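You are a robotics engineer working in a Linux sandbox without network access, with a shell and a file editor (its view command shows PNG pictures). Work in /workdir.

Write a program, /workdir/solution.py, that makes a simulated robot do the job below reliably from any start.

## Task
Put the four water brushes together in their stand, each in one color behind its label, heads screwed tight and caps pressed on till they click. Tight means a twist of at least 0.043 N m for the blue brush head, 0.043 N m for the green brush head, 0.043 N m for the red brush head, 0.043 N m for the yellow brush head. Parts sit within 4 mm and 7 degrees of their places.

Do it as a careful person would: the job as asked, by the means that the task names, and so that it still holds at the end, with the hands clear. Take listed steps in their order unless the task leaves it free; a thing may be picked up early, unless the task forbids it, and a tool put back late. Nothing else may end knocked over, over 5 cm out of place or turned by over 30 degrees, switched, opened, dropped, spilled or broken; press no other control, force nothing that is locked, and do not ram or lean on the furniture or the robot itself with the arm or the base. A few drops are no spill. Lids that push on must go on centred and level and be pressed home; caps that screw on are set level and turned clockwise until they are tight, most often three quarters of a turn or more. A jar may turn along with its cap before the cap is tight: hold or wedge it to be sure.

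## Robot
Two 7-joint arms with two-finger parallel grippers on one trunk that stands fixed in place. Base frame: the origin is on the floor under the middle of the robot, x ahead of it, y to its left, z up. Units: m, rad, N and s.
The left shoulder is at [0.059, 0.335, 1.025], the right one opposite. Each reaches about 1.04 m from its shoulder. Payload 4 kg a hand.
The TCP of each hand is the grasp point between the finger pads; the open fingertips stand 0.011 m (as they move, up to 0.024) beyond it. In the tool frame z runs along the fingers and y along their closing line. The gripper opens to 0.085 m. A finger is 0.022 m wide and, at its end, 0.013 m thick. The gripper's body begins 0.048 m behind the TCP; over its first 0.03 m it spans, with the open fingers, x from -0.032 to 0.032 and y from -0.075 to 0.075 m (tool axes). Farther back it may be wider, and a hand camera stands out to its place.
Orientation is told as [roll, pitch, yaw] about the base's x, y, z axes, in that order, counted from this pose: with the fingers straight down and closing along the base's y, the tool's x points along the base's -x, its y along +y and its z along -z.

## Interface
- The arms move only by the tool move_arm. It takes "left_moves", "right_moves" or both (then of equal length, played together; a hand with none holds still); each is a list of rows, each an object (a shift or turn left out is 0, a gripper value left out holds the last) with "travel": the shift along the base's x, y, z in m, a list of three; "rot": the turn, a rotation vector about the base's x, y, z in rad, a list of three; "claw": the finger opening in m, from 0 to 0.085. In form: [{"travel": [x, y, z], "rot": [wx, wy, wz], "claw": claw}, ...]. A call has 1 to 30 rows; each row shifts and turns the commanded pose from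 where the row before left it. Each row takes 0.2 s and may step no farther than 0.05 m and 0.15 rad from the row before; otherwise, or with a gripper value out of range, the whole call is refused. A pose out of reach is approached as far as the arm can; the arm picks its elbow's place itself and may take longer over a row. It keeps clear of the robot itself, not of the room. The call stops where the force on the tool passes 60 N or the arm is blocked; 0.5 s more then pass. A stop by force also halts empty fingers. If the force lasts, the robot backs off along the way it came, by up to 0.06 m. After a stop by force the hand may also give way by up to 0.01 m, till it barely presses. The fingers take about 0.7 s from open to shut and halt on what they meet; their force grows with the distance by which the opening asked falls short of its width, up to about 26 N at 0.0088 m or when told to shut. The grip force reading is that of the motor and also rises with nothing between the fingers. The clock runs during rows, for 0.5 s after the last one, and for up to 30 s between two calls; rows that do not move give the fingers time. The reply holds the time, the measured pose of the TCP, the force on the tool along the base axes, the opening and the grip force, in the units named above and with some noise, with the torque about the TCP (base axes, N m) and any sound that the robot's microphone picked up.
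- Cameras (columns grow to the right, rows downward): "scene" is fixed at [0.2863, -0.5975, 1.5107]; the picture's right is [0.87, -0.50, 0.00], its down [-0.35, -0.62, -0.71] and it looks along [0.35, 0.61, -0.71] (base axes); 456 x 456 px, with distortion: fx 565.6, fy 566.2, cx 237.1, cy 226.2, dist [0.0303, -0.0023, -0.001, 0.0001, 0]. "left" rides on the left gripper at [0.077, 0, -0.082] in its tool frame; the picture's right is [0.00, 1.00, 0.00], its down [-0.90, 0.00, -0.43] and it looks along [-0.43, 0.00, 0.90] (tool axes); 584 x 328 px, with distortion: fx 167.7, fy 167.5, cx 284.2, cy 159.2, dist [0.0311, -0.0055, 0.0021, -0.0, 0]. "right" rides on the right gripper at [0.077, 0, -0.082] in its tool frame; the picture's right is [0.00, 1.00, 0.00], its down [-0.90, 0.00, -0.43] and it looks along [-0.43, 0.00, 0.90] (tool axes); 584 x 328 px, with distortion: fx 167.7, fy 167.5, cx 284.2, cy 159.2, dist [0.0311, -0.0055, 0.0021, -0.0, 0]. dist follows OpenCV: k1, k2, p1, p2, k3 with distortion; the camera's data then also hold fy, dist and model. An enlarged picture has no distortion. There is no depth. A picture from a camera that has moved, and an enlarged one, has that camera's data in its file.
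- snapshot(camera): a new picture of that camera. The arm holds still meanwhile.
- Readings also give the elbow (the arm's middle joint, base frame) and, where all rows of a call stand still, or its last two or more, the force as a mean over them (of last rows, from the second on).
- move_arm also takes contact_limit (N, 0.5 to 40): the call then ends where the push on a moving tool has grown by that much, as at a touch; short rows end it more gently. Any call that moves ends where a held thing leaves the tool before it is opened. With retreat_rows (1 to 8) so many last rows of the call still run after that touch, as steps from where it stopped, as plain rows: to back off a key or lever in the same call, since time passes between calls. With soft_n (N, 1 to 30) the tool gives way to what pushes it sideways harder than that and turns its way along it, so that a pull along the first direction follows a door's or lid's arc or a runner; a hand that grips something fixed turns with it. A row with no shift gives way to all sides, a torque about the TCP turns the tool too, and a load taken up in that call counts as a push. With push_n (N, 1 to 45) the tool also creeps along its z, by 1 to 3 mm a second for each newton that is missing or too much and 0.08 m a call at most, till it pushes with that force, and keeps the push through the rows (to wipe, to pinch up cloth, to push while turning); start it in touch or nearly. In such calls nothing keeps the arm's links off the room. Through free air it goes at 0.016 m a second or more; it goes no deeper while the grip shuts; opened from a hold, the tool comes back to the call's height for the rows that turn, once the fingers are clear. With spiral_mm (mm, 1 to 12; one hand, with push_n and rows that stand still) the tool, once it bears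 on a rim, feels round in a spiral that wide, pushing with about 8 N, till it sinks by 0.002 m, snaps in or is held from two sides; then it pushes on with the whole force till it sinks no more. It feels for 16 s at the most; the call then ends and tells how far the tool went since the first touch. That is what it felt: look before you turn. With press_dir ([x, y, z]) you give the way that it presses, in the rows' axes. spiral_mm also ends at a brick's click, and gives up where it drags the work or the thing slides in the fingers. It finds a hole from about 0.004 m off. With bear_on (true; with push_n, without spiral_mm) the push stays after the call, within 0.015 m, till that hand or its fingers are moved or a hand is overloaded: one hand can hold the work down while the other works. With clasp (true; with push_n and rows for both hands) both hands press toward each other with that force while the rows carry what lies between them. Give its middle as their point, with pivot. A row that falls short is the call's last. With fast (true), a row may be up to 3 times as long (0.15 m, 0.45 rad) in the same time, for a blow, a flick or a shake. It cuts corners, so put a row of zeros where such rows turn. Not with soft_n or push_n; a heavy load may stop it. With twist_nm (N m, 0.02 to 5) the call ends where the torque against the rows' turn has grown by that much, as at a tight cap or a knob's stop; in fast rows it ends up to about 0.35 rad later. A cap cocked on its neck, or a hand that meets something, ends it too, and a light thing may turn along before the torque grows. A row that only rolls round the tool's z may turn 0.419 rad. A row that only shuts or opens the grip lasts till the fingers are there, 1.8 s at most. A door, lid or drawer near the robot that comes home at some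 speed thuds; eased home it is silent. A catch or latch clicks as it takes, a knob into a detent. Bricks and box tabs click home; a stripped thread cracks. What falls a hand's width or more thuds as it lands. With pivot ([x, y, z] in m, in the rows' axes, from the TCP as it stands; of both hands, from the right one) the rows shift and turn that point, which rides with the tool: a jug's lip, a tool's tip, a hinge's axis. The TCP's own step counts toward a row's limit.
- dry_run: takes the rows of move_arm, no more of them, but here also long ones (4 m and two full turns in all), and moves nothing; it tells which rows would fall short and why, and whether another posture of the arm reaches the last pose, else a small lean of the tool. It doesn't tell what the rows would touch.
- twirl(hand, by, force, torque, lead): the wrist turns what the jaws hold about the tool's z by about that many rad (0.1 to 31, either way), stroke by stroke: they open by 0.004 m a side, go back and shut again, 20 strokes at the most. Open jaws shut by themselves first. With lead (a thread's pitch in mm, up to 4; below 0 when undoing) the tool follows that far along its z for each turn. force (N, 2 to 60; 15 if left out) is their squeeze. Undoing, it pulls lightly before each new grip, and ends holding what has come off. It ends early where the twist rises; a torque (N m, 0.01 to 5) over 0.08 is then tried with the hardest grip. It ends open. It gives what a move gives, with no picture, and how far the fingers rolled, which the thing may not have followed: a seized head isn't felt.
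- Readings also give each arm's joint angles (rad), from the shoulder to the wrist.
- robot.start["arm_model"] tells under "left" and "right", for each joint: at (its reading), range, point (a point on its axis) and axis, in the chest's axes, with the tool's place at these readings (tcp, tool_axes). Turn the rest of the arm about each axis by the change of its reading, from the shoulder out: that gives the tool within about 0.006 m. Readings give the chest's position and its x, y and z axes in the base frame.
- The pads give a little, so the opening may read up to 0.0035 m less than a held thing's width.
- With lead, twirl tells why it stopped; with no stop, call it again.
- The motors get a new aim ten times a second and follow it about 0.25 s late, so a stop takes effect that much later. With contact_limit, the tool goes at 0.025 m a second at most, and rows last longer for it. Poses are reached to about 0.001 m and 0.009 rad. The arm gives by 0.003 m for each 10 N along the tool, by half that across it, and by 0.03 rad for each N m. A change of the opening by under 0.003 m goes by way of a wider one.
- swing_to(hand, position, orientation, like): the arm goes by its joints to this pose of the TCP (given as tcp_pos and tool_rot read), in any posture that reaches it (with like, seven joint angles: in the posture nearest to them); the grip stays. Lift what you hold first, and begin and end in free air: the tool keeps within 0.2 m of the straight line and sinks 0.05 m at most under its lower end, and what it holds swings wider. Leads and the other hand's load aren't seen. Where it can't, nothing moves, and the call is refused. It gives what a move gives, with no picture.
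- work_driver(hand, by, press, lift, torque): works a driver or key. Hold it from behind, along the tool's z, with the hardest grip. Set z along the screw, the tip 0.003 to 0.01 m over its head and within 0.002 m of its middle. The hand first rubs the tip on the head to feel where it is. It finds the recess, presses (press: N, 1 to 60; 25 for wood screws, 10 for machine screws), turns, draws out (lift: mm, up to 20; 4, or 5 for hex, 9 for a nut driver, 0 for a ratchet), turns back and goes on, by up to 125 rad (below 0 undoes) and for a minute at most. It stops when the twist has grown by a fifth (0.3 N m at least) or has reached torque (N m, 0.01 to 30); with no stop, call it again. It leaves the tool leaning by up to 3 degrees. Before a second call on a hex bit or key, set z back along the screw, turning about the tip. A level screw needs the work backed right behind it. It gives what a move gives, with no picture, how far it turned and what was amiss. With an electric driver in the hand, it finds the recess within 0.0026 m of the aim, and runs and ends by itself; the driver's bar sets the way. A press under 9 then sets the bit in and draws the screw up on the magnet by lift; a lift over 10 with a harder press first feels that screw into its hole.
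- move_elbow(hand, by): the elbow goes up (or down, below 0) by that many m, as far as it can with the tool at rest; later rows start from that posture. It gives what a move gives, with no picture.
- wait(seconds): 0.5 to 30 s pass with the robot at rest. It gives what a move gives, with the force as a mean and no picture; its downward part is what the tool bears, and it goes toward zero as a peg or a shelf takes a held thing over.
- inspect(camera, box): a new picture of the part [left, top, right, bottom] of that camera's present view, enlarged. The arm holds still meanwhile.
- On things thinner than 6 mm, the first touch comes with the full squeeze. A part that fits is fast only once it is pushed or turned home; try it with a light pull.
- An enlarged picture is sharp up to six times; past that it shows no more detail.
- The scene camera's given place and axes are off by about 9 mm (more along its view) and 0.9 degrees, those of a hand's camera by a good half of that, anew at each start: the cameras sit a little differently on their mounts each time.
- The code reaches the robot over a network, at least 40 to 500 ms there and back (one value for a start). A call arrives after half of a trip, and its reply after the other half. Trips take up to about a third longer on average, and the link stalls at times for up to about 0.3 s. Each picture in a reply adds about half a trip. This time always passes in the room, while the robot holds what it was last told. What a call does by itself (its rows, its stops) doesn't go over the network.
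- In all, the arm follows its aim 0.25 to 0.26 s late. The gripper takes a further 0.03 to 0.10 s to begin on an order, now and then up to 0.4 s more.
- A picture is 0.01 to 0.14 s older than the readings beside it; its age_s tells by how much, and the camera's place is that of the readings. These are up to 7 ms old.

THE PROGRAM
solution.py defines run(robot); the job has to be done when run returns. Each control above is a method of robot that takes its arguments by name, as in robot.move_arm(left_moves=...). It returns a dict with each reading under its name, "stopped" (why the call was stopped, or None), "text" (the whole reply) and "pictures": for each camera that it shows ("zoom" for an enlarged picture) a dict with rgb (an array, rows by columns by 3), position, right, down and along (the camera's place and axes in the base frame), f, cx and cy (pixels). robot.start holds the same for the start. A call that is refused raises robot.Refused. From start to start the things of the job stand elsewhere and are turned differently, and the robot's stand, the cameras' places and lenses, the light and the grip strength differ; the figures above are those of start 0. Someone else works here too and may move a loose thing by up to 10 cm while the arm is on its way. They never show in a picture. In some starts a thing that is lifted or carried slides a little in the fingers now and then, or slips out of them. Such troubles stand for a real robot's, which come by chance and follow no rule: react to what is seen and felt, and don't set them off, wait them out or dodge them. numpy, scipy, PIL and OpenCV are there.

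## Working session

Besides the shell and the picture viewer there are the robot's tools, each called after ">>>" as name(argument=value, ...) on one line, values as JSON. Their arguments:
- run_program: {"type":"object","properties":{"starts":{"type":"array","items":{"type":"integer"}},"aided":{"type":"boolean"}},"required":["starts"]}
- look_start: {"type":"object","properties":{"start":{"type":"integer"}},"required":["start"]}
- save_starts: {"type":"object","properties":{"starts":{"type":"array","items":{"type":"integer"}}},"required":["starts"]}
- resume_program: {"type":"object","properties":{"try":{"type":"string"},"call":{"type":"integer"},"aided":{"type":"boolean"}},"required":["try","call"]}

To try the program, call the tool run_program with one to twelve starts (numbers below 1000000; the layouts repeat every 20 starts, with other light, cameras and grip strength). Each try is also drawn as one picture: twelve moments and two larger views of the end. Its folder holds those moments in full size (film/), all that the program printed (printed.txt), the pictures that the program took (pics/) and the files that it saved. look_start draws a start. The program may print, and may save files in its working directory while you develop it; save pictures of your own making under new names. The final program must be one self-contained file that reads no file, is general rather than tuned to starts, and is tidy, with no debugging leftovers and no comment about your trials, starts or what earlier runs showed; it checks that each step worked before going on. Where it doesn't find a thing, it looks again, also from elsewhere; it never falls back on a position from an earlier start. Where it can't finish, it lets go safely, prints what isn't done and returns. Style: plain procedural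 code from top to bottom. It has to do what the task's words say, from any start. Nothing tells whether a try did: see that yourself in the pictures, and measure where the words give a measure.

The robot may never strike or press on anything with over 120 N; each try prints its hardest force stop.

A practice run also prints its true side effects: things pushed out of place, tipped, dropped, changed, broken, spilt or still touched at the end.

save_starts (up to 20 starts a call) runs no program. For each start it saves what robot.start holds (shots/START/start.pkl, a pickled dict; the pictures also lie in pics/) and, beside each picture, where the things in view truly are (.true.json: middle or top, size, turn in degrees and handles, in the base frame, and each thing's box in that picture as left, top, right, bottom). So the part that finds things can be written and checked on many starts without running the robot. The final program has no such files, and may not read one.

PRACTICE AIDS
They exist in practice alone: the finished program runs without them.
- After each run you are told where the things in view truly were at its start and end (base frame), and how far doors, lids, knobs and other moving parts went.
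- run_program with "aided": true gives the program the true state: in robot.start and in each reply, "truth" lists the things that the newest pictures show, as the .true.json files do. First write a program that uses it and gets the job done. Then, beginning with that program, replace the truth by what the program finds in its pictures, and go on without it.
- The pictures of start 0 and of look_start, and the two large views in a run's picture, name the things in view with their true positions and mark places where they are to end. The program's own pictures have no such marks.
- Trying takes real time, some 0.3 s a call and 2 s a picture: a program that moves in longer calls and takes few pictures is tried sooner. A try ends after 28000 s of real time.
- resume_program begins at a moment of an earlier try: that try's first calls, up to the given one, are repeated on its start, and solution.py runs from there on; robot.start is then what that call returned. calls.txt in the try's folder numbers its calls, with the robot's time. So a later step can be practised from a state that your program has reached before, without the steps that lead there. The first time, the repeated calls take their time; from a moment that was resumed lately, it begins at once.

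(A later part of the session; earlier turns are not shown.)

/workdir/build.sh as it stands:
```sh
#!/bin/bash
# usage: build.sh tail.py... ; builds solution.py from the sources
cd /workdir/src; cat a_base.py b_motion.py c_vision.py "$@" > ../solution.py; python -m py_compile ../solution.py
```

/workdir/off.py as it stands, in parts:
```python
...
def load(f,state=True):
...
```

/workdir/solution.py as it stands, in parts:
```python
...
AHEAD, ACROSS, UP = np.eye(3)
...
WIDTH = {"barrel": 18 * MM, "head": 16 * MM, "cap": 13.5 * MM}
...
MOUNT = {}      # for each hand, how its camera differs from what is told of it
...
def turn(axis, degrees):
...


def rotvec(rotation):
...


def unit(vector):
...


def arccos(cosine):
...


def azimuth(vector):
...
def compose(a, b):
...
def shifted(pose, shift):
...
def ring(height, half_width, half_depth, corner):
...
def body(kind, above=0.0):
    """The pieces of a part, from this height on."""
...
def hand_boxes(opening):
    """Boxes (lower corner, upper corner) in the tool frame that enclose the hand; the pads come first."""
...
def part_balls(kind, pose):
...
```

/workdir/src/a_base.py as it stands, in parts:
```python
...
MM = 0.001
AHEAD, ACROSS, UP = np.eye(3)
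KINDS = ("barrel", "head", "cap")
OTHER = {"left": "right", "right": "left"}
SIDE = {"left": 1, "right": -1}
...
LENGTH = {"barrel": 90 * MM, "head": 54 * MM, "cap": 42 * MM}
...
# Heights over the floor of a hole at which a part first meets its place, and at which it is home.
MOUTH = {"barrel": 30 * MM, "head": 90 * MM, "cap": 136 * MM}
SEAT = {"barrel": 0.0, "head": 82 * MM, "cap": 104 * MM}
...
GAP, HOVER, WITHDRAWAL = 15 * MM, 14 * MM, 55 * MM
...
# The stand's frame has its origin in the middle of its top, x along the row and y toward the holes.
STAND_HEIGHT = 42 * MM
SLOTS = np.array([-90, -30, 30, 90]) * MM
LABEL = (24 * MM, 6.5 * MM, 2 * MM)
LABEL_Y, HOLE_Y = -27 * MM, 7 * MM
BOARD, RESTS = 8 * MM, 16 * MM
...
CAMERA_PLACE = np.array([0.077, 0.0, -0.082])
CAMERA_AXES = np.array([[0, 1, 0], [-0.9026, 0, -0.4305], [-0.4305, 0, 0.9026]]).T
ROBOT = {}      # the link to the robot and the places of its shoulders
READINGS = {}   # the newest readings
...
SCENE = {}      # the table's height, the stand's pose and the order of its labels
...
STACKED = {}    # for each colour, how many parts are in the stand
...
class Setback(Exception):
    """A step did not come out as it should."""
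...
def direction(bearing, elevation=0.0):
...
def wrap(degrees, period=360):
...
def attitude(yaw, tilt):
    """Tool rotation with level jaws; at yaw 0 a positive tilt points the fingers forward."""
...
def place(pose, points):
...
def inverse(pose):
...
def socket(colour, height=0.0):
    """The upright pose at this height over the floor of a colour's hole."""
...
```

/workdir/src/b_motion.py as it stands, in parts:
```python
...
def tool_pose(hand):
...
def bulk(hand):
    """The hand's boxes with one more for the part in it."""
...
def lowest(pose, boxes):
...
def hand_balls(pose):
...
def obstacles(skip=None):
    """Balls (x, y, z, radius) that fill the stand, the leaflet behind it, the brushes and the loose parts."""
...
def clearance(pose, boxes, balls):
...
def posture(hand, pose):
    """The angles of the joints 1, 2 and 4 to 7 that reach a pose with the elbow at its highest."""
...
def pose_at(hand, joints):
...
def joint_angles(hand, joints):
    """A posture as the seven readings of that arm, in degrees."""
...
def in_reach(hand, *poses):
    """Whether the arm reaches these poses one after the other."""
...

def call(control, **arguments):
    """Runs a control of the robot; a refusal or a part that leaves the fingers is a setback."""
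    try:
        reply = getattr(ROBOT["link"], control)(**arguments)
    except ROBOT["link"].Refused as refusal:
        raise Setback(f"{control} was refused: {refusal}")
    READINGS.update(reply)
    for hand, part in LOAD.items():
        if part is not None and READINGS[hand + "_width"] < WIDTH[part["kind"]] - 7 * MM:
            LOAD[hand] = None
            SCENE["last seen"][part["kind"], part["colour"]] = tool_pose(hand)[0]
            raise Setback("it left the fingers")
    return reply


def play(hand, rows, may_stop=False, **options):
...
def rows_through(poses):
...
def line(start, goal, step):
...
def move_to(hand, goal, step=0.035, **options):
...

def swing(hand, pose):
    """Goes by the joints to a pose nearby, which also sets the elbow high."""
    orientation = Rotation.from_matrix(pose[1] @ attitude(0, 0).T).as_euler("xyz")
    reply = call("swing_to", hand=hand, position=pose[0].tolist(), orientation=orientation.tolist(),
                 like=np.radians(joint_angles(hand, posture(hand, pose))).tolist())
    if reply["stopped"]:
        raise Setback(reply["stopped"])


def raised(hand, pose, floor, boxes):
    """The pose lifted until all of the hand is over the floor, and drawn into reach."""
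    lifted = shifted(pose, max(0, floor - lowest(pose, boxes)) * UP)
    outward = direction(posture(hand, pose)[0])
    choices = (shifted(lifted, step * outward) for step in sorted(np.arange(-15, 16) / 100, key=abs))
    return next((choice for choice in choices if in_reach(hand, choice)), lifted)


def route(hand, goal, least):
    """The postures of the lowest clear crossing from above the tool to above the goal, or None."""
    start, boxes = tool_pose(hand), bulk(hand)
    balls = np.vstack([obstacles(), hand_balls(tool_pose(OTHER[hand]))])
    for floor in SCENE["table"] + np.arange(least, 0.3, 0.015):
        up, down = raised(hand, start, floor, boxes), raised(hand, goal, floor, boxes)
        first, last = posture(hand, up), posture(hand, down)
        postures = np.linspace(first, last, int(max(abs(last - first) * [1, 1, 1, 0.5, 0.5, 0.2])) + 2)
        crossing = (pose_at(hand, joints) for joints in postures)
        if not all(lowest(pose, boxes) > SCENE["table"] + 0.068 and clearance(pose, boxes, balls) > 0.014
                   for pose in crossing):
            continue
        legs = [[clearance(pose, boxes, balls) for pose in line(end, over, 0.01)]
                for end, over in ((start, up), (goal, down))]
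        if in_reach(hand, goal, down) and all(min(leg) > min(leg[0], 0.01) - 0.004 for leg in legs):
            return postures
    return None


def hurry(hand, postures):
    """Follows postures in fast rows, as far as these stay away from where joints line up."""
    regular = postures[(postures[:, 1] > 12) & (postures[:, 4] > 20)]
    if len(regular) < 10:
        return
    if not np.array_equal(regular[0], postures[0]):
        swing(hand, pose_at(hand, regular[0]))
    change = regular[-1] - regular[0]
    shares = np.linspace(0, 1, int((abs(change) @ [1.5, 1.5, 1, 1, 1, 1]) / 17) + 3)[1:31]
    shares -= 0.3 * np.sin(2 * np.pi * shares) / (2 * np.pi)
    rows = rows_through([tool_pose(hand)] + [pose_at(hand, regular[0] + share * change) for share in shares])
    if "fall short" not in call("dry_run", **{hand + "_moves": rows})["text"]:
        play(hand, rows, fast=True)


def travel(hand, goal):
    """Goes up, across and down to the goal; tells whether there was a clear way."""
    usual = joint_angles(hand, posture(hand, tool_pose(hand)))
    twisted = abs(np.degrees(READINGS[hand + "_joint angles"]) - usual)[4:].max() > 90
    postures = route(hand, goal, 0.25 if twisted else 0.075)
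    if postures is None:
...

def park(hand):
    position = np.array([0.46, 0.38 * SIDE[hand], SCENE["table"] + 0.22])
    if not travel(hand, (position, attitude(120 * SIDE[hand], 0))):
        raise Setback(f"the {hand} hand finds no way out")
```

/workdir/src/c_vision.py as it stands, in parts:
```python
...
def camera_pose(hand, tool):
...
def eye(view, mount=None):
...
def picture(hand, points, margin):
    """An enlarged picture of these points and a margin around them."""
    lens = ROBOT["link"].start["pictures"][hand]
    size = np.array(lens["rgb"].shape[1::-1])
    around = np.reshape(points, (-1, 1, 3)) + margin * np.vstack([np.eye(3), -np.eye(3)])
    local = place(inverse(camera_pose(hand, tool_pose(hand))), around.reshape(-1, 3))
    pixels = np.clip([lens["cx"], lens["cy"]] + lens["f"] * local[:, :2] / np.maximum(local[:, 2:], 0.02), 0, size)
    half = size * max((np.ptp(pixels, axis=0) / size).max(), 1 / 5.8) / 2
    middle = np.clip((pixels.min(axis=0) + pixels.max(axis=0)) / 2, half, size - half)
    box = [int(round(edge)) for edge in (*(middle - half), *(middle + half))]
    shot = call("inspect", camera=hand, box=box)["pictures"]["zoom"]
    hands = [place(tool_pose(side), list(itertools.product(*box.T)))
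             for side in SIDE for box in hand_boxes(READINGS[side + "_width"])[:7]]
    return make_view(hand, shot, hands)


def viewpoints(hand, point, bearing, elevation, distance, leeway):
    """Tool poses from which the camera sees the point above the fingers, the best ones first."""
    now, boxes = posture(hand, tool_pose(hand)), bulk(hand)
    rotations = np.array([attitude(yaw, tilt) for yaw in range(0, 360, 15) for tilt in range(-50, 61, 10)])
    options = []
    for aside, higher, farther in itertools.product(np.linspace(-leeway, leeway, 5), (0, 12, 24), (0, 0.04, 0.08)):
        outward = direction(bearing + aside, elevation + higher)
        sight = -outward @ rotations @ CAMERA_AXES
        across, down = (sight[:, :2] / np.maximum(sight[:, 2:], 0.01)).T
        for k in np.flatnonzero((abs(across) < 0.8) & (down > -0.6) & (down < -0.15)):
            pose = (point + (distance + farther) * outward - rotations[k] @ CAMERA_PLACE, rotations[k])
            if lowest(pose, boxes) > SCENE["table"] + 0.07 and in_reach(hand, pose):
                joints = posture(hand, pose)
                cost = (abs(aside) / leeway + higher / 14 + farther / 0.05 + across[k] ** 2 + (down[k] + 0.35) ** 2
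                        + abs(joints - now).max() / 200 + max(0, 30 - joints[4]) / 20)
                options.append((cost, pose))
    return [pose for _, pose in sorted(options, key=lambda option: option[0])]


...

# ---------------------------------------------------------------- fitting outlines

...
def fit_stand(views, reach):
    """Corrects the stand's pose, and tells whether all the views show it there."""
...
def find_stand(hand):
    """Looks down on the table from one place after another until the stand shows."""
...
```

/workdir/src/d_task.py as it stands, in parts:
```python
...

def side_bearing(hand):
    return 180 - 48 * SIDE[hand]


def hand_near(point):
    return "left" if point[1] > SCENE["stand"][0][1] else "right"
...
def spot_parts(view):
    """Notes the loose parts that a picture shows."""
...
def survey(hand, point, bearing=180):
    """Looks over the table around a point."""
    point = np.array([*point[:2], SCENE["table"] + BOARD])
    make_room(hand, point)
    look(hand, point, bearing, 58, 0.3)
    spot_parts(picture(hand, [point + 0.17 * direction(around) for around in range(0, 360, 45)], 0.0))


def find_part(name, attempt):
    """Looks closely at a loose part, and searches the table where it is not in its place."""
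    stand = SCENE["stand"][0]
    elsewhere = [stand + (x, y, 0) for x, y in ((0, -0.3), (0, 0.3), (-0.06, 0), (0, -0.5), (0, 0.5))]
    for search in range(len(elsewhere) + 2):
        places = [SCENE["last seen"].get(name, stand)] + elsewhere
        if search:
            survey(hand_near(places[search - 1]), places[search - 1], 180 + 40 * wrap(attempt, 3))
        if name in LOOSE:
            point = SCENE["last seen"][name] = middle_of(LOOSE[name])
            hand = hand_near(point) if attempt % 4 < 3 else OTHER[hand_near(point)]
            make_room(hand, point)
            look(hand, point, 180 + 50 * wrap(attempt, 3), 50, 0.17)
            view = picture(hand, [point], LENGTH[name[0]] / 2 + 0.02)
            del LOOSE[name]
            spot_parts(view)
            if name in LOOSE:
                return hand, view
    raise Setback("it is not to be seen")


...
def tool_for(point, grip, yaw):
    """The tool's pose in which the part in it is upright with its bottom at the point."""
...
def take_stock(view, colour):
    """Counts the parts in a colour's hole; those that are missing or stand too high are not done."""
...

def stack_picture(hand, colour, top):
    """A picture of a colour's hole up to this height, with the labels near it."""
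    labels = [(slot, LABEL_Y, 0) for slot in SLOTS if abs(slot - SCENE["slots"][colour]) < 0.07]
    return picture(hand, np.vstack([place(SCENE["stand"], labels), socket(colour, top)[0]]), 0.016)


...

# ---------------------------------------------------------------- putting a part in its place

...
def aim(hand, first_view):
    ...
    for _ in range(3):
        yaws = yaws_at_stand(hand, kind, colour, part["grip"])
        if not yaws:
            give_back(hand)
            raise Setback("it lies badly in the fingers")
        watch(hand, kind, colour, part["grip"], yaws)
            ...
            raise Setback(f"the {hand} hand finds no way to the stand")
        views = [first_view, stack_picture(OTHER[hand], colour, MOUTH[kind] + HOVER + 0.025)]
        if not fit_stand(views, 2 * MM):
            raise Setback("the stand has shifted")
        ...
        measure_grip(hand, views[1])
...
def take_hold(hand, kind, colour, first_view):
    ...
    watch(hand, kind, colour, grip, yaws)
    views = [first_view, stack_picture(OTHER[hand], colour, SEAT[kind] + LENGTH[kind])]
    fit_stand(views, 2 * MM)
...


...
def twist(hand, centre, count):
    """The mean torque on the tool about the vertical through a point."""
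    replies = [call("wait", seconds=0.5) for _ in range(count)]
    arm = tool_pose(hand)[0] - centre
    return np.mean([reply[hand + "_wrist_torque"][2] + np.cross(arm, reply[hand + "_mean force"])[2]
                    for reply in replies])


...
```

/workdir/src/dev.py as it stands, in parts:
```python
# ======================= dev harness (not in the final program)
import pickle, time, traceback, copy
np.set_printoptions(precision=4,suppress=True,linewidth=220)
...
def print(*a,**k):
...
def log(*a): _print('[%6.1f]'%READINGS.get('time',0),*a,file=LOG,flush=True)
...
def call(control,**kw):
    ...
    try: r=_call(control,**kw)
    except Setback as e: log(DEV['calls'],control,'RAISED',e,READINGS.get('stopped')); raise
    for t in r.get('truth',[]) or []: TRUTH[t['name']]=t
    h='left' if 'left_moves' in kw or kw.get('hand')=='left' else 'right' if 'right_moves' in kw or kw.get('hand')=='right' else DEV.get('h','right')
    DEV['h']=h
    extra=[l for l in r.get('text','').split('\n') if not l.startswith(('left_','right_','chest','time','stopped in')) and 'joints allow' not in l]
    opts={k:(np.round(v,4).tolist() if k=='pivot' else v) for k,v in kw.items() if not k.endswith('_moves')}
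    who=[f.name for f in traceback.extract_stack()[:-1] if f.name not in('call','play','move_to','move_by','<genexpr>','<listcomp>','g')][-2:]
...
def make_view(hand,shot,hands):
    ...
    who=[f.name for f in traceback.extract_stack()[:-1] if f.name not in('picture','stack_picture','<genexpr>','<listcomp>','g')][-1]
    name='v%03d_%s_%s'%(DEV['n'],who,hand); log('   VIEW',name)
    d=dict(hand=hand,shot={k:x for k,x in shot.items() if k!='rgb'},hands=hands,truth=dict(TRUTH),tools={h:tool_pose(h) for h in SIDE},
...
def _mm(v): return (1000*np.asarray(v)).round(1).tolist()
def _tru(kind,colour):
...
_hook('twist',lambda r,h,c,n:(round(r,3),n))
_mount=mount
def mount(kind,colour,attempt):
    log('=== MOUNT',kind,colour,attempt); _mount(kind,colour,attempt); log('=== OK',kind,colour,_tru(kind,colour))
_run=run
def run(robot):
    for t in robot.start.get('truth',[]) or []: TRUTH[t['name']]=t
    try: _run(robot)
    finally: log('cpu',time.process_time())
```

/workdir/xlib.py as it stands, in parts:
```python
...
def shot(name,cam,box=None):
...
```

```bash
cd /workdir && cp -r src src_014 && python - <<'EOF'
import re
def sub(path, old, new, count=1):
    s=open(path).read()
    assert old in s, (path, old[:60])
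    open(path,'w').write(s.replace(old,new,count))
def cut(path, start, end, new):
    s=open(path).read(); i=s.index(start); j=s.index(end,i) if end else len(s)
    open(path,'w').write(s[:i]+new+s[j:])
b='src/b_motion.py'; c='src/c_vision.py'; d='src/d_task.py'; a='src/a_base.py'
sub(a,'STAND_HEIGHT = 42 * MM','STAND_HEIGHT = 42.5 * MM')
sub(a,'LABEL_Y, HOLE_Y = -27 * MM, 7 * MM','LABEL_Y, HOLE_Y = -26.7 * MM, 7 * MM')
sub(a,'MOUTH = {"barrel": 30 * MM','MOUTH = {"barrel": 30.5 * MM')
cut(b,'def swing(hand, pose):','def raised(','''def swing(hand, joints):
    """Goes by the joints to a posture nearby; tells whether the arm found a way."""
    position, rotation = pose_at(hand, joints)
    orientation = Rotation.from_matrix(rotation @ attitude(0, 0).T).as_euler("xyz")
    try:
        reply = call("swing_to", hand=hand, position=position.tolist(), orientation=orientation.tolist(),
                     like=np.radians(joint_angles(hand, joints)).tolist())
    except ROBOT["link"].Refused:
        return False
    if reply["stopped"]:
        raise Setback(reply["stopped"])
    return True


''')
cut(b,'def call(control','    READINGS.update(reply)','''def call(control, **arguments):
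    """Runs a control of the robot; a part that leaves the fingers is a setback."""
    reply = getattr(ROBOT["link"], control)(**arguments)
''')
cut(b,'def route(hand','def park(','''def route(hand, goal, least):
    """The first and last posture of the lowest clear crossing from above the tool to above the goal, or None."""
    start, boxes = tool_pose(hand), bulk(hand)
    balls = np.vstack([obstacles(), hand_balls(tool_pose(OTHER[hand]))])
    for floor in SCENE["table"] + np.arange(least, 0.3, 0.015):
        up, down = raised(hand, start, floor, boxes), raised(hand, goal, floor, boxes)
        first, last = posture(hand, up), posture(hand, down)
        postures = np.linspace(first, last, int(max(abs(last - first) * [1, 1, 1, 0.5, 0.5, 0.2])) + 2)
        crossing = (pose_at(hand, joints) for joints in postures)
        if not all(lowest(pose, boxes) > SCENE["table"] + 0.068 and clearance(pose, boxes, balls) > 0.014
                   for pose in crossing):
            continue
        legs = [(end, [clearance(pose, boxes, balls) for pose in line(end, over, 0.01)], in_reach(hand, end, over))
                for end, over in ((start, up), (goal, down))]
        if legs[1][2] and all(min(room) > min(room[0], 0.01) - 0.004 for _, room, _ in legs):
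            return first, last
    return None


def travel(hand, goal):
    """Goes up, across and down to the goal; tells whether there was a clear way."""
    usual = joint_angles(hand, posture(hand, tool_pose(hand)))
    twisted = abs(np.degrees(READINGS[hand + "_joint angles"]) - usual)[4:].max() > 90
    crossing = route(hand, goal, 0.25 if twisted else 0.075)
    if crossing is None:
        return False
    first, last = crossing
    up, down = pose_at(hand, first), pose_at(hand, last)
    if np.linalg.norm(up[0] - tool_pose(hand)[0]) > 3 * MM:
        move_to(hand, up)
    stages = np.linspace(first, last, int(max(abs(last - first) / [45, 45, 45, 70, 70, 140])) + 2)
    if not all(swing(hand, joints) for joints in stages[1:]):
        return False
    if np.linalg.norm(down[0] - goal[0]) > 2 * MM:
        play(hand, rows_through(line(down, goal, 0.02)), contact_limit=6)
    return True


''')
sub(b,'''        legs = [(end, [clearance(pose, boxes, balls) for pose in line(end, over, 0.01)], in_reach(hand, end, over))
                for end, over in ((start, up), (goal, down))]
        if legs[1][2] and all(min(room) > min(room[0], 0.01) - 0.004 for _, room, _ in legs):''','''        legs = [[clearance(pose, boxes, balls) for pose in line(end, over, 0.01)]
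                for end, over in ((start, up), (goal, down))]
        if in_reach(hand, goal, down) and all(min(leg) > min(leg[0], 0.01) - 0.004 for leg in legs):''')
sub(c,'''    lens = ROBOT["link"].start["pictures"][hand]
''','''    call("wait", seconds=0.5)
    lens = ROBOT["link"].start["pictures"][hand]
''')
cut(c,'def viewpoints(','# ---------------------------------------------------------------- fitting','''def viewpoints(hand, points, bearings, elevation, distance):
    """Tool poses from which the camera sees all the points clear of the fingers, the best ones first."""
    now, boxes = posture(hand, tool_pose(hand)), bulk(hand)
    rotations = np.array([attitude(yaw, tilt) for yaw in range(0, 360, 15) for tilt in range(-50, 61, 10)])
    options = []
    for (rank, bearing), higher, farther in itertools.product(enumerate(bearings), (0, 12, 24), (0, 0.04, 0.08)):
        origin = points[0] + (distance + farther) * direction(bearing, elevation + higher)
        sight = (points - origin) @ rotations @ CAMERA_AXES
        across, down = (sight[..., :2] / np.maximum(sight[..., 2:], MM)).T
        for k in np.flatnonzero(((abs(across) < 1.2) & (down > -0.82) & (down < 0.05)).all(axis=0)):
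            pose = (origin - rotations[k] @ CAMERA_PLACE, rotations[k])
            if lowest(pose, boxes) > SCENE["table"] + 0.07 and in_reach(hand, pose):
                joints = posture(hand, pose)
                cost = (rank / 4 + higher / 14 + farther / 0.05 + across[0, k] ** 2 + (down[0, k] + 0.3) ** 2
                        + abs(joints - now).max() / 150 + max(0, 30 - joints[4]) / 20)
                options.append((cost, pose))
    return [pose for _, pose in sorted(options, key=lambda option: option[0])]


def look(hand, points, bearings, elevation, distance, reserved=()):
    """Brings the hand's camera to about this elevation and distance from the first of the points.

    The bearings come in the order of preference; the reserved poses are kept free for the other hand.
    """
    points, boxes = np.array(points), bulk(hand)
    balls = np.vstack([obstacles()] + [hand_balls(pose) for pose in (tool_pose(OTHER[hand]), *reserved)])
    screens = balls[np.linalg.norm(balls[:, :2] - points[0, :2], axis=1) > 0.03]

    def suits(pose):
        sight = np.linspace(points[0], place(pose, CAMERA_PLACE), 25)[4:, None]
        free = (np.linalg.norm(sight - screens[:, :3], axis=2) - screens[:, 3]).min()
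        return free > 0.01 and clearance(pose, boxes, balls) > 0.02

    choices = filter(suits, viewpoints(hand, points, bearings, elevation, distance))
    if not any(travel(hand, pose) for pose in itertools.islice(choices, 12)):
        raise Setback(f"the {hand} camera finds no place to look from")


def around(bearing):
    return bearing + np.array([0, 12, -12, 24, -24, 40, -40])


''')
sub(c,'    around = np.reshape(points, (-1, 1, 3)) + margin * np.vstack([np.eye(3), -np.eye(3)])\n    local = place(inverse(camera_pose(hand, tool_pose(hand))), around.reshape(-1, 3))',
 '    padded = np.reshape(points, (-1, 1, 3)) + margin * np.vstack([np.eye(3), -np.eye(3)])\n    local = place(inverse(camera_pose(hand, tool_pose(hand))), padded.reshape(-1, 3))')
sub(d,'''def side_bearing(hand):
    return 180 - 48 * SIDE[hand]


''','')
sub(d,'''    look(hand, point, bearing, 58, 0.3)
    spot_parts(picture(hand, [point + 0.17 * direction(around) for around in range(0, 360, 45)], 0.0))''','''    rim = np.array([direction(angle) for angle in range(0, 360, 45)])
    look(hand, [point, *point + 0.1 * rim], around(bearing), 55, 0.29)
    spot_parts(picture(hand, point + 0.17 * rim, 0.0))''')
sub(d,'look(hand, point, 180 + 50 * wrap(attempt, 3), 50, 0.17)','look(hand, [point, *point + 0.035 * CORNERS], around(180 + 50 * wrap(attempt, 3)), 50, 0.18)')
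sub(a,'KINDS = (','CORNERS = np.vstack([np.eye(3), -np.eye(3)])\nKINDS = (')
sub(c,'margin * np.vstack([np.eye(3), -np.eye(3)])','margin * CORNERS')
cut(d,'def stack_picture(','# ---------------------------------------------------------------- putting','''def stack_points(colour, height):
    """The point at this height over a colour's hole, one above it and the ends of the labels near it."""
    slots = [slot for slot in SLOTS if abs(slot - SCENE["slots"][colour]) < 0.07]
    labels = place(SCENE["stand"], [(slot + end, LABEL_Y, 0) for slot in slots for end in (-LABEL[0], LABEL[0])])
    return [socket(colour, height)[0], socket(colour, height + 0.025)[0], *labels]


def check_stack(hand, colour, aside=0):
    """Looks at a colour's hole from the front and takes stock; finds the stand anew if it is not in its place."""
    for _ in range(3):
        height = MOUTH[KINDS[min(STACKED[colour], 2)]] + HOVER
        look(hand, stack_points(colour, height), around(180 - 25 * SIDE[hand] + aside), 28, 0.19)
        view = picture(hand, stack_points(colour, height), 0.01)
        if fit_stand([view], 6 * MM):
            take_stock(view, colour)
            return view
        find_stand(hand)
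    raise Setback("the labels are not to be made out")


def watch(hand, kind, colour, grip, yaws):
    """Brings the other hand's camera to where it sees a part between this hand's fingers."""
    watcher, off_jaws = OTHER[hand], 40 if kind == "head" else 0
    bearings = sorted(180 - SIDE[watcher] * np.arange(25, 110, 10),
                      key=lambda bearing: abs(abs(wrap(bearing - yaws[0] - 90, 180)) - off_jaws))
    reserved = [tool_for(socket(colour, height)[0], grip, yaw) for yaw in yaws[::3] + yaws[-1:]
                for height in (SEAT[kind], SEAT[kind] + WITHDRAWAL)]
    look(watcher, stack_points(colour, MOUTH[kind] + HOVER), bearings, 16, 0.19, reserved)


def watch_picture(hand, kind, colour):
    return picture(OTHER[hand], stack_points(colour, MOUTH[kind] + HOVER), 0.014)


''')
sub(d,'stack_picture(OTHER[hand], colour, MOUTH[kind] + HOVER + 0.025)','watch_picture(hand, kind, colour)')
sub(d,'stack_picture(OTHER[hand], colour, SEAT[kind] + LENGTH[kind])','watch_picture(hand, kind, colour)',2)
EOF
grep -n "stack_picture\|side_bearing" src/*.py; ./build.sh d_task.py; python - <<'EOF'
import pickle,json
d=pickle.load(open('/workdir/shots/11/start.pkl','rb')); print(d.keys()); print({k:(v if k!='rgb' else v.shape) for k,v in d['pictures']['left'].items()})
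T={}
import glob
for f in glob.glob('/workdir/shots/11/pics/*.true.json'):
    for t in json.load(open(f))['things']: T[t['name']]=t
for k,t in T.items(): print({a:b for a,b in t.items() if a not in('box',)})
EOF
```

```text
src/dev.py:31:    who=[f.name for f in traceback.extract_stack()[:-1] if f.name not in('picture','stack_picture','<genexpr>','<listcomp>','g')][-1]
dict_keys(['stopped', 'text', 'time', 'left_tcp_pos', 'left_tool_rot', 'left_wrist_force', 'left_wrist_torque', 'left_width', 'left_finger_force', 'left_joint angles', 'left_elbow', 'right_tcp_pos', 'right_tool_rot', 'right_wrist_force', 'right_wrist_torque', 'right_width', 'right_finger_force', 'right_joint angles', 'right_elbow', 'chest position', 'chest axes', 'pictures', 'arm_model'])
{'position': array([0.4367, 0.1807, 1.126 ]), 'right': array([ 2.2e-03,  1.0e+00, -7.0e-04]), 'down': array([ 0.9025, -0.0016,  0.4307]), 'along': array([ 0.4307, -0.0016, -0.9025]), 'f': 167.7, 'cx': 284.2, 'cy': 159.2, 'fy': 167.5, 'dist': array([ 0.0311, -0.0055,  0.0021, -0.    ,  0.    ]), 'model': 'radial', 'age_s': 0.028, 'rgb': (328, 584, 3)}
{'name': 'water brush stand', 'centre': [0.683, -0.002, 0.781], 'size': [0.25, 0.1, 0.042], 'yaw': -103.0, 'tilt': 0, 'foot_top_z': [0.76, 0.802]}
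{'name': 'blue brush barrel', 'centre': [0.688, 0.257, 0.782], 'size': [0.018, 0.013, 0.09], 'yaw': 0.0, 'tilt': 90, 'foot_top_z': [0.776, 0.789]}
{'name': 'green brush barrel', 'centre': [0.58, 0.257, 0.782], 'size': [0.018, 0.013, 0.09], 'yaw': 0.0, 'tilt': 90, 'foot_top_z': [0.776, 0.789]}
{'name': 'red brush barrel', 'centre': [0.741, 0.368, 0.782], 'size': [0.018, 0.013, 0.09], 'yaw': 0.0, 'tilt': 90, 'foot_top_z': [0.776, 0.789]}
{'name': 'yellow brush barrel', 'centre': [0.633, 0.367, 0.782], 'size': [0.018, 0.013, 0.09], 'yaw': 0.0, 'tilt': 90, 'foot_top_z': [0.776, 0.789]}
{'name': 'blue brush head', 'centre': [0.628, -0.27, 0.792], 'size': [0.016, 0.016, 0.048], 'yaw': -90.0, 'tilt': 0, 'foot_top_z': [0.768, 0.816]}
{'name': 'blue brush cap', 'centre': [0.718, -0.39, 0.789], 'size': [0.014, 0.014, 0.042], 'yaw': -90.0, 'tilt': 0, 'foot_top_z': [0.768, 0.81]}
{'name': 'green brush head', 'centre': [0.628, -0.39, 0.793], 'size': [0.016, 0.016, 0.051], 'yaw': -90.0, 'tilt': 0, 'foot_top_z': [0.768, 0.819]}
{'name': 'green brush cap', 'centre': [0.677, -0.251, 0.775], 'size': [0.014, 0.014, 0.042], 'yaw': 65.0, 'tilt': 90, 'foot_top_z': [0.766, 0.783]}
{'name': 'red brush head', 'centre': [0.61, -0.212, 0.795], 'size': [0.016, 0.016, 0.054], 'yaw': -21.0, 'tilt': 0, 'foot_top_z': [0.768, 0.822]}
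{'name': 'red brush cap', 'centre': [0.718, -0.33, 0.789], 'size': [0.014, 0.014, 0.042], 'yaw': -90.0, 'tilt': 0, 'foot_top_z': [0.768, 0.81]}
{'name': 'yellow brush head', 'centre': [0.628, -0.33, 0.794], 'size': [0.016, 0.016, 0.053], 'yaw': -90.0, 'tilt': 0, 'foot_top_z': [0.768, 0.821]}
{'name': 'yellow brush cap', 'centre': [0.715, -0.229, 0.789], 'size': [0.014, 0.014, 0.042], 'yaw': -73.0, 'tilt': 0, 'foot_top_z': [0.768, 0.81]}
{'name': 'brush barrel board', 'centre': [0.661, 0.306, 0.768], 'size': [0.28, 0.235, 0.016], 'yaw': -90.0, 'tilt': 0, 'foot_top_z': [0.76, 0.776]}
{'name': 'brush head board', 'centre': [0.678, -0.3, 0.771], 'size': [0.28, 0.235, 0.022], 'yaw': -90.0, 'tilt': 0, 'foot_top_z': [0.76, 0.782]}
```

```bash
cd /workdir && cat > mock.py <<'EOF'
"""usage: mock.py START [slip=P] [move=P] [slide=P] [seed=N] : runs solution.py (dev build) on a crude kinematic mock"""
import sys,os,json,glob,pickle,time,importlib.util,numpy as np,cv2,itertools
cv2.setNumThreads(1)
from scipy.spatial.transform import Rotation as Rot
start=int(sys.argv[1]); OPT=dict(slip=0,move=0,slide=0,seed=0,stand=0); OPT.update({a.split('=')[0]:float(a.split('=')[1]) for a in sys.argv[2:]})
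out=f'/workdir/runs/m{start}'; os.makedirs(out,exist_ok=True); os.chdir(out)
for f in glob.glob('v*'): os.remove(f)
os.environ['MOCK']='1'
sys.path.insert(0,'/workdir'); import solution as S
rng=np.random.default_rng(int(OPT['seed'])*100+start); UP=S.UP; MM=.001
RGB=dict(blue=(30,90,190),green=(35,140,60),red=(180,30,25),yellow=(200,170,20))
def box(lo,hi): return np.array(list(itertools.product(*zip(lo,hi))))
class Mock:
    class Refused(Exception): pass
    def __init__(m):
        m.start=pickle.load(open(f'/workdir/shots/{start%20}/start.pkl','rb')); m.t=0; T={}
        for f in glob.glob(f'/workdir/shots/{start%20}/pics/*.true.json'):
            for t in json.load(open(f))['things']: T[t['name']]=t
        st=T['water brush stand']; m.stand=(np.array([*st['centre'][:2],.8025]),S.turn(UP,st['yaw']))
        m.slots=dict(zip(S.COLOURS,S.SLOTS)); m.boards=[np.array([*T[n]['centre'][:2],.768]) for n in('brush barrel board','brush head board')]
        m.parts={}
        for k in S.KINDS:
            for i,c in enumerate(S.COLOURS):
                t=T.get(f'{c} brush {k}')
                if k=='barrel':
                    xy=t['centre'][:2] if t else m.boards[0][:2]+[(-.081,.027,-.027,.081)[i],(-.05,-.05,.06,.06)[i]]
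                    R=S.turn(S.AHEAD,90); p=np.array([*xy,.7825])-.045*R[:,2]
                    while any(np.linalg.norm(q['pose'][0]-p)<.03 for q in m.parts.values()): p=p+[.035,0,0]
                elif t and t['tilt']>45: R=S.turn(UP,t['yaw'])@S.turn(S.AHEAD,90); p=np.array([*t['centre'][:2],.768+S.WIDTH[k]/2])-S.LENGTH[k]/2*R[:,2]
                else: R=np.eye(3); p=np.array([*(t['centre'][:2] if t else m.boards[1][:2]+[.0,-.09+.06*i]),.768])
                m.parts[k,c]=dict(kind=k,colour=c,pose=(p,R),hand=None,seat=None,turns=0,home=False,moved=False)
        m.tool={h:(np.array(m.start[h+'_tcp_pos']),S.attitude(0,0)) for h in S.SIDE}; m.width=dict.fromkeys(S.SIDE,.085); m.heard=''; m.torque=0; m.warned=set(); m.standmoved=False
        m.mount={h:np.r_[rng.normal(0,.003,3),rng.normal(0,.005,3)] for h in S.SIDE}
    def note(m,*a): S.log('   !! MOCK',*a)
    def warn(m,key,*a):
        if key not in m.warned: m.warned.add(key); m.note('COLLISION',key,*a); print('COLLISION',round(m.t),key,*a)
    def socket(m,c,h): return S.place(m.stand,[m.slots[c],S.HOLE_Y,h-S.MOUTH['barrel']])
    def floor(m,p):
        l=S.place(S.inverse(m.stand),p)
        if abs(l[0])<.125 and abs(l[1])<.05: return .8025
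        return .768 if any(abs(p[0]-b[0])<.1175 and abs(p[1]-b[1])<.14 for b in m.boards) else .76
    def held(m,h): return next((q for q in m.parts.values() if q['hand']==h),None)
    def reply(m,stopped=None):
        r=dict(stopped=stopped,text=m.heard,time=m.t); m.heard=''
        for h in S.SIDE:
            p,R=m.tool[h]; q=m.held(h); tq=0
            if q and q['kind']=='head' and q['seat'] is not None: tq=max(0,q['turns']-1090)*.02
            r.update({h+'_tcp_pos':p.tolist(),h+'_tool_rot':Rot.from_matrix(R@S.attitude(0,0).T).as_euler('xyz').tolist(),h+'_width':m.width[h],h+'_wrist_force':[0,0,0],h+'_mean force':[0,0,0],h+'_wrist_torque':[0,0,round(tq+rng.normal(0,.02),2)],h+'_joint angles':np.radians(S.joint_angles(h,S.posture(h,m.tool[h]))).tolist()})
        r['truth']=[dict(name=f"{q['colour']} brush {q['kind']}",centre=S.place(q['pose'],S.LENGTH[q['kind']]/2*UP).round(4).tolist(),foot_top_z=0,tilt=round(S.arccos(q['pose'][1][2,2])),yaw=0) for q in m.parts.values()]+[dict(name='water brush stand',centre=m.stand[0].round(4).tolist(),yaw=round(S.azimuth(m.stand[1][:,0]),2))]
        return r
    def drop(m,q,spread):
        k=q['kind']; q['hand']=None
        for _ in range(100):
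            c=S.place(q['pose'],S.LENGTH[k]/2*UP)+[*rng.normal(0,spread+_*.001,2),0]; R=S.turn(UP,rng.uniform(0,360))@S.turn(S.AHEAD,90)
            fl={m.floor(c+s*.55*S.LENGTH[k]*R[:,2]) for s in(-1,0,1)}
            c[2]=max(fl)+(.0065 if k=='barrel' else S.WIDTH[k]/2); pose=(c-S.LENGTH[k]/2*R[:,2],R); B=S.part_balls(k,pose)
            O=np.vstack([S.part_balls(o['kind'],o['pose']) for o in m.parts.values() if o is not q])
            if len(fl)==1 and max(fl)<.8 and np.linalg.norm(B[:,None,:3]-O[:,:3],axis=2).min()>.018: break
        q['pose']=pose; m.note('dropped',k,q['colour'],c.round(3)); print('  dropped',round(m.t),k,q['colour'],c.round(3))
    def goto(m,h,pose,force=0):
        """one small step; returns a stop reason"""
        q=m.held(h); stop=None; j=S.posture(h,pose)
        if not((j>S.JOINT_LOW-8)&(j<S.JOINT_HIGH+8)).all(): m.warn((h,'reach',int(m.t//20)),j.round())
        if q:
            new=S.compose(pose,q['grip']); k=q['kind']; c=q['colour']; lv=S.KINDS.index(k)
            if q['seat'] is None:
                mo=m.socket(c,S.MOUTH[k]); off=np.linalg.norm((new[0]-mo)[:2]); ready=lv==0 or m.parts[S.KINDS[lv-1],c]['seat'] is not None
                if ready and off<.006 and new[0][2]<mo[2] and new[1][2,2]>.9:
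                    if off<(.003 if force==8 else .001): q['seat']=0; m.note('entered',k,c,'off',round(off*1e3,2),'lean',round(S.arccos(new[1][2,2]),1))
                    else: pose=S.shifted(pose,(mo[2]-new[0][2])*UP); stop='touch'; m.note('on rim',k,c,round(off*1e3,2))
                else:
                    low=S.place(new,S.body(k)[0][1]); gap=low[:,2].min()-m.floor(low[low[:,2].argmin()])
                    if gap<-.0005: pose=S.shifted(pose,-(gap+.0004)*UP); stop='touch'
            if q['seat'] is not None:
                if k=='head': q['turns']=max(0,q['turns']-np.degrees(S.rotvec(pose[1]@m.tool[h][1].T)[2]))
                if k=='cap' and force>=4 and not q['home'] and new[0][2]<m.socket(c,S.SEAT[k]+.003)[2]: q['home']=True; m.heard='heard: snap'
                low=m.socket(c,{'barrel':0,'head':S.SEAT[k]+.0056*max(0,1-q['turns']/1090),'cap':S.SEAT[k]+.0025*(not q['home'])}[k])[2]
                if new[0][2]<low: pose=S.shifted(pose,(low-new[0][2])*UP); stop='touch'
                if new[0][2]>m.socket(c,S.MOUTH[k])[2] and q['turns']<20: q['seat']=None
                if k=='head' and q['turns']>1093: stop='twist'
            q['pose']=S.compose(pose,q['grip'])
            if q['seat'] is not None: q['pose']=(np.array([*m.socket(c,0)[:2],q['pose'][0][2]]),m.stand[1])
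            elif q['pose'][0][2]>.8:
                d=np.linalg.norm(pose[0]-m.tool[h][0])
                if rng.random()<OPT['slip']*d/.4: m.drop(q,.03); m.width[h]=0.; stop='lost'
                elif rng.random()<OPT['slide']*d/.4:
                    piv=.015*UP; R=S.turn(S.ACROSS,rng.normal(0,5)); q['grip']=(piv+R@(q['grip'][0]-piv)+[rng.normal(0,.002),0,rng.normal(0,.002)],R@q['grip'][1]); m.note('slid'); print('  slid',round(m.t))
        m.tool[h]=pose; boxes=S.hand_boxes(m.width[h])
        for o in m.parts.values():
            if o is q: continue
            d=np.linalg.norm(o['pose'][0]-pose[0])
            if d<.12 and o['seat'] is None and not o['hand'] and not o['moved'] and not q:
                o['moved']=True
                if rng.random()<OPT['move']:
                    for _ in range(50):
                        new=S.shifted(o['pose'],rng.uniform(.02,.1)*S.direction(rng.uniform(0,360))); B=S.part_balls(o['kind'],new)
                        O=np.vstack([S.part_balls(x['kind'],x['pose']) for x in m.parts.values() if x is not o])
                        if all(m.floor(b)==.768 for b in B[:,:3]) and np.linalg.norm(B[:,None,:3]-O[:,:3],axis=2).min()>.03:
                            o['pose']=S.shifted(new,-.008*UP*(o['kind']=='barrel' and new[0][2]>.78)); m.note('moved',o['kind'],o['colour']); print('  moved',round(m.t),o['kind'],o['colour']); break
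            if d<.3:
                B=S.part_balls(o['kind'],o['pose']); room=S.clearance(pose,boxes,B)
                if room<-.003: m.warn((h,o['kind'],o['colour']),round(room*1e3,1)); stop=stop or 'hit'
                if q and q['seat'] is None and (o['colour']!=q['colour'] or o['seat'] is None):
                    A=S.part_balls(q['kind'],q['pose'])
                    if (np.linalg.norm(A[:,None,:3]-B[:,:3],axis=2)-A[:,None,3]-B[:,3]).min()<-.003: m.warn((q['kind'],q['colour'],o['kind'],o['colour']))
        if S.clearance(pose,boxes,S.hand_balls(m.tool[S.OTHER[h]]))<0: m.warn(('hands',int(m.t//20)))
        pts=S.place(pose,np.vstack([box(*b) for b in boxes]))
        for p in pts[pts[:,2]<.8025]:
            if p[2]<m.floor(p)-.001: m.warn((h,'floor',int(m.t//20)),p.round(3)); stop=stop or 'hit'
        if OPT['stand'] and not m.standmoved and m.t>OPT['stand'] and not any(x['hand'] and x['seat'] is not None for x in m.parts.values()) and all(np.linalg.norm(t[0]-m.stand[0])>.15 for t in m.tool.values()):
            m.standmoved=True; d=np.array([-.07,.01,0]); m.stand=S.shifted(m.stand,d); print('  stand moved',round(m.t))
            for o in m.parts.values():
                if o['seat'] is not None: o['pose']=S.shifted(o['pose'],d)
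        return stop
    def claw(m,h,w):
        q=m.held(h); m.t+=.7; T=m.tool[h]
        if q and w>m.width[h]:
            q['hand']=None
            if q['seat'] is None:
                low=S.place(q['pose'],S.body(q['kind'])[0][1]); gap=low[:,2].min()-m.floor(q['pose'][0])
                if gap>.012: m.drop(q,.01)
            elif q['kind']=='barrel': q['pose']=(m.socket(q['colour'],0),m.stand[1]); q['home']=True
        elif not q and w<.01:
            for o in m.parts.values():
                L=S.compose(S.inverse(T),o['pose']); pts=S.place(L,np.outer(np.linspace(.001,{'barrel':.08,'head':.022,'cap':.041}[o['kind']],40),UP))
                ins=(abs(pts[:,0])<.011)&(abs(pts[:,1])<m.width[h]/2)&(pts[:,2]>-.014)&(pts[:,2]<.0235)
                if ins.sum()>2 and abs(L[1][1,2])<.6:
                    c=pts[ins].mean(0); ax=L[1][:,2]; R=Rot.align_vectors([S.unit(ax*[1,0,1])],[ax])[0].as_matrix()
                    o['grip']=(c*[1,0,1]+R@(L[0]-c),R@L[1]); o['hand']=h; o['moved']=True; w=S.WIDTH[o['kind']]; m.note('gripped',o['kind'],o['colour'],(c*1e3).round(1)); break
        elif q: w=m.width[h]
        m.width[h]=w
    def move_arm(m,left_moves=None,right_moves=None,pivot=None,fast=False,contact_limit=None,push_n=None,press_dir=None,twist_nm=None,spiral_mm=None,**kw):
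        h='left' if left_moves else 'right'; rows=left_moves or right_moves; stop=None
        if not 1<=len(rows)<=30: raise m.Refused('rows')
        piv=None if pivot is None else np.array(pivot)@m.tool[h][1]
        for r in rows:
            tr=np.array(r.get('travel',[0,0,0.]),float); ro=np.array(r.get('rot',[0,0,0.]),float)
            if np.linalg.norm(tr)>(.15 if fast else .05) or np.linalg.norm(ro)>(.45 if fast else .15): raise m.Refused('row too long')
            if 'claw' in r: m.claw(h,r['claw'])
            if push_n: tr=tr+np.array(press_dir)*(.0032 if not spiral_mm else .01)
            n=int(max(np.linalg.norm(tr)/(.002 if contact_limit or push_n else .01),np.linalg.norm(ro)/(.03 if twist_nm else .2)))+1
            m.t+=max(.2,np.linalg.norm(tr)/.025*bool(contact_limit))
            for _ in range(n):
                p,R=m.tool[h]; R2=Rot.from_rotvec(ro/n).as_matrix()@R; p2=p+tr/n+(0 if piv is None else R@piv-R2@piv)
                s=m.goto(h,(p2,R2),push_n or 0)
                if s=='lost' or s=='twist' and twist_nm or s in('touch','hit') and contact_limit: stop=s; break
            if stop: break
        m.t+=.7; return m.reply(stop)
    def swing_to(m,hand,position,orientation,like):
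        a=S.posture(hand,m.tool[hand]); goal=(np.array(position),Rot.from_euler('xyz',orientation).as_matrix()@S.attitude(0,0)); b=S.posture(hand,goal); stop=None
        for j in np.linspace(a,b,int(abs(b-a).max()/3)+2)[1:]:
            if m.goto(hand,S.pose_at(hand,j))=='lost': stop='lost'; break
        m.t+=1.1+.05*abs(b-a).max(); return m.reply(stop)
    def wait(m,seconds): m.t+=seconds+.2; return m.reply()
    def inspect(m,camera,box):
        lens=m.start['pictures'][camera]; z=584/(box[2]-box[0]); told=S.compose(m.tool[camera],(S.CAMERA_PLACE,S.CAMERA_AXES)); mt=m.mount[camera]
        true=S.compose(told,(mt[:3],Rot.from_rotvec(mt[3:]).as_matrix())); f=lens['f']*z; c=(np.array([lens['cx'],lens['cy']])-box[:2])*z
        im=np.full((328*2,584*2,3),(120,118,105),np.uint8); inv=S.inverse(true)
        def poly(P,col):
            L=S.place(inv,P)
            if L[:,2].max()<.012: return
            if L[:,2].min()<.01:
                A,B=L[L[:,2]>=.01],L[L[:,2]<.01]; L=np.vstack([A]+[a+(b-a)*(a[2]-.01)/(a[2]-b[2]) for a in A[::max(1,len(A)//8)] for b in B[::max(1,len(B)//8)]])
            px=2*(c+f*L[:,:2]/L[:,2:])+.5
            cv2.fillConvexPoly(im,np.round(cv2.convexHull(np.clip(px,-30000,30000).astype(np.float32))*16).astype(np.int32),col,shift=4)
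        for b in m.boards: poly(b+globals()['box']((-.1175,-.14,-.008),(.1175,.14,0)),(105,107,108))
        bx=globals()['box']; poly(S.place(m.stand,bx((-.125,-.05,-.042),(.125,.05,0))),(80,52,35)); poly(S.place(m.stand,bx((-.12,-.046,0),(.12,-.017,0))),(160,160,150))
        for col,s in m.slots.items():
            poly(S.place(m.stand,S.ring(0,*S.LABEL)+[s,S.LABEL_Y,0]),RGB[col]); poly(S.place(m.stand,S.ring(0,.0095,.007,.003)+[s,S.HOLE_Y,0]),(15,10,8))
        L=[]
        for q in m.parts.values():
            above=max(0,.8025-q['pose'][0][2])*(q['seat'] is not None); lv=S.KINDS.index(q['kind'])
            covered=lv<2 and m.parts[S.KINDS[lv+1],q['colour']]['seat'] is not None
            for k,(cl,P) in enumerate(S.body(q['kind'],above)):
                if not(covered and k==1): L.append((S.place(q['pose'],P),tuple(int(x*(1,.85,.95)[lv]) for x in RGB[q['colour']]) if cl else (170,170,165)))
        for h in S.SIDE:
            for b in S.hand_boxes(m.width[h])[:7 if h==camera else None]: L.append((S.place(m.tool[h],bx(*(b+[[.0005]*3,[-.0005]*3]))),(35,35,35)))
        for P,col in sorted(L,key=lambda x:-np.linalg.norm(x[0].mean(0)-true[0])): poly(P,col)
        im=cv2.GaussianBlur(cv2.resize(im,(584,328),interpolation=cv2.INTER_AREA),(0,0),.6); im=np.clip(im+rng.normal(0,1.5,im.shape),0,255).astype(np.uint8)
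        m.t+=.3; return dict(stopped=None,text='',pictures=dict(zoom=dict(rgb=im,position=told[0],right=told[1][:,0],down=told[1][:,1],along=told[1][:,2],f=f,cx=c[0],cy=c[1])))
m=Mock(); t0=time.time()
try: S.run(m)
finally:
    ok=sum(q['seat'] is not None and (q['home'] or q['turns']>1092) for q in m.parts.values())
    print('MOCK',start,'home',ok,'sim %.0f s'%m.t,'cpu %.0f s'%(time.time()-t0),'calls',S.DEV['calls'],'pics',S.DEV['n'])
EOF
python - <<'EOF'
p='/workdir/src/dev.py'; s=open(p).read()
s=s.replace("import pickle, time, traceback, copy","import pickle, time, traceback, copy, os")
s=s.replace("'stack_picture'","'watch_picture'")
s=s.replace("opts={k:(np.round(v,4).tolist() if k=='pivot' else v) for k,v in kw.items() if not k.endswith('_moves')}","opts={k:(np.round(v,4).tolist() if k=='pivot' else v) for k,v in kw.items() if not k.endswith('_moves') and k not in('hand','position','orientation','like','press_dir')}")
s=s.replace("    except Setback as e: log(DEV['calls'],control,'RAISED',e,READINGS.get('stopped')); raise","    except Exception as e: log(DEV['calls'],control,'RAISED',repr(e),READINGS.get('stopped'),np.degrees(kw.get('like',0)).round()); raise")
s=s.replace("log('   VIEW',name)","log('   VIEW',name,'skew',_mm(v['told'][0]-shot['position']))")
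s=s.replace("    h='left' if 'left_moves' in kw or kw.get('hand')=='left' else 'right' if 'right_moves' in kw or kw.get('hand')=='right' else DEV.get('h','right')","    h='left' if 'left_moves' in kw else 'right' if 'right_moves' in kw else kw.get('hand') or kw.get('camera') or DEV.get('h','right')")
s=s.replace("""_mount=mount
def mount(kind,colour,attempt):
    log('=== MOUNT',kind,colour,attempt); _mount(kind,colour,attempt); log('=== OK',kind,colour,_tru(kind,colour))""","""_mount=mount
class Abort(BaseException): pass
def mount(kind,colour,attempt):
    if attempt>=DEV.get('limit',99): raise Abort('too many setbacks')
    log('=== MOUNT',kind,colour,attempt); _mount(kind,colour,attempt); log('=== OK',kind,colour,_tru(kind,colour))""")
s=s.replace("    try: _run(robot)\n","    try: _run(robot)\n    except Abort as e: print('ABORT',e)\n")
s+="DEV['limit']=3\n"
open(p,'w').write(s)
EOF
./build.sh d_task.py dev.py; export OMP_NUM_THREADS=1 OPENBLAS_NUM_THREADS=1; (timeout 550 python mock.py 4 > v/m4.txt 2>&1 &  timeout 550 python mock.py 5 > v/m5.txt 2>&1; wait); tail -30 v/m4.txt v/m5.txt
```

```text
tail: option used in invalid context -- 3
```

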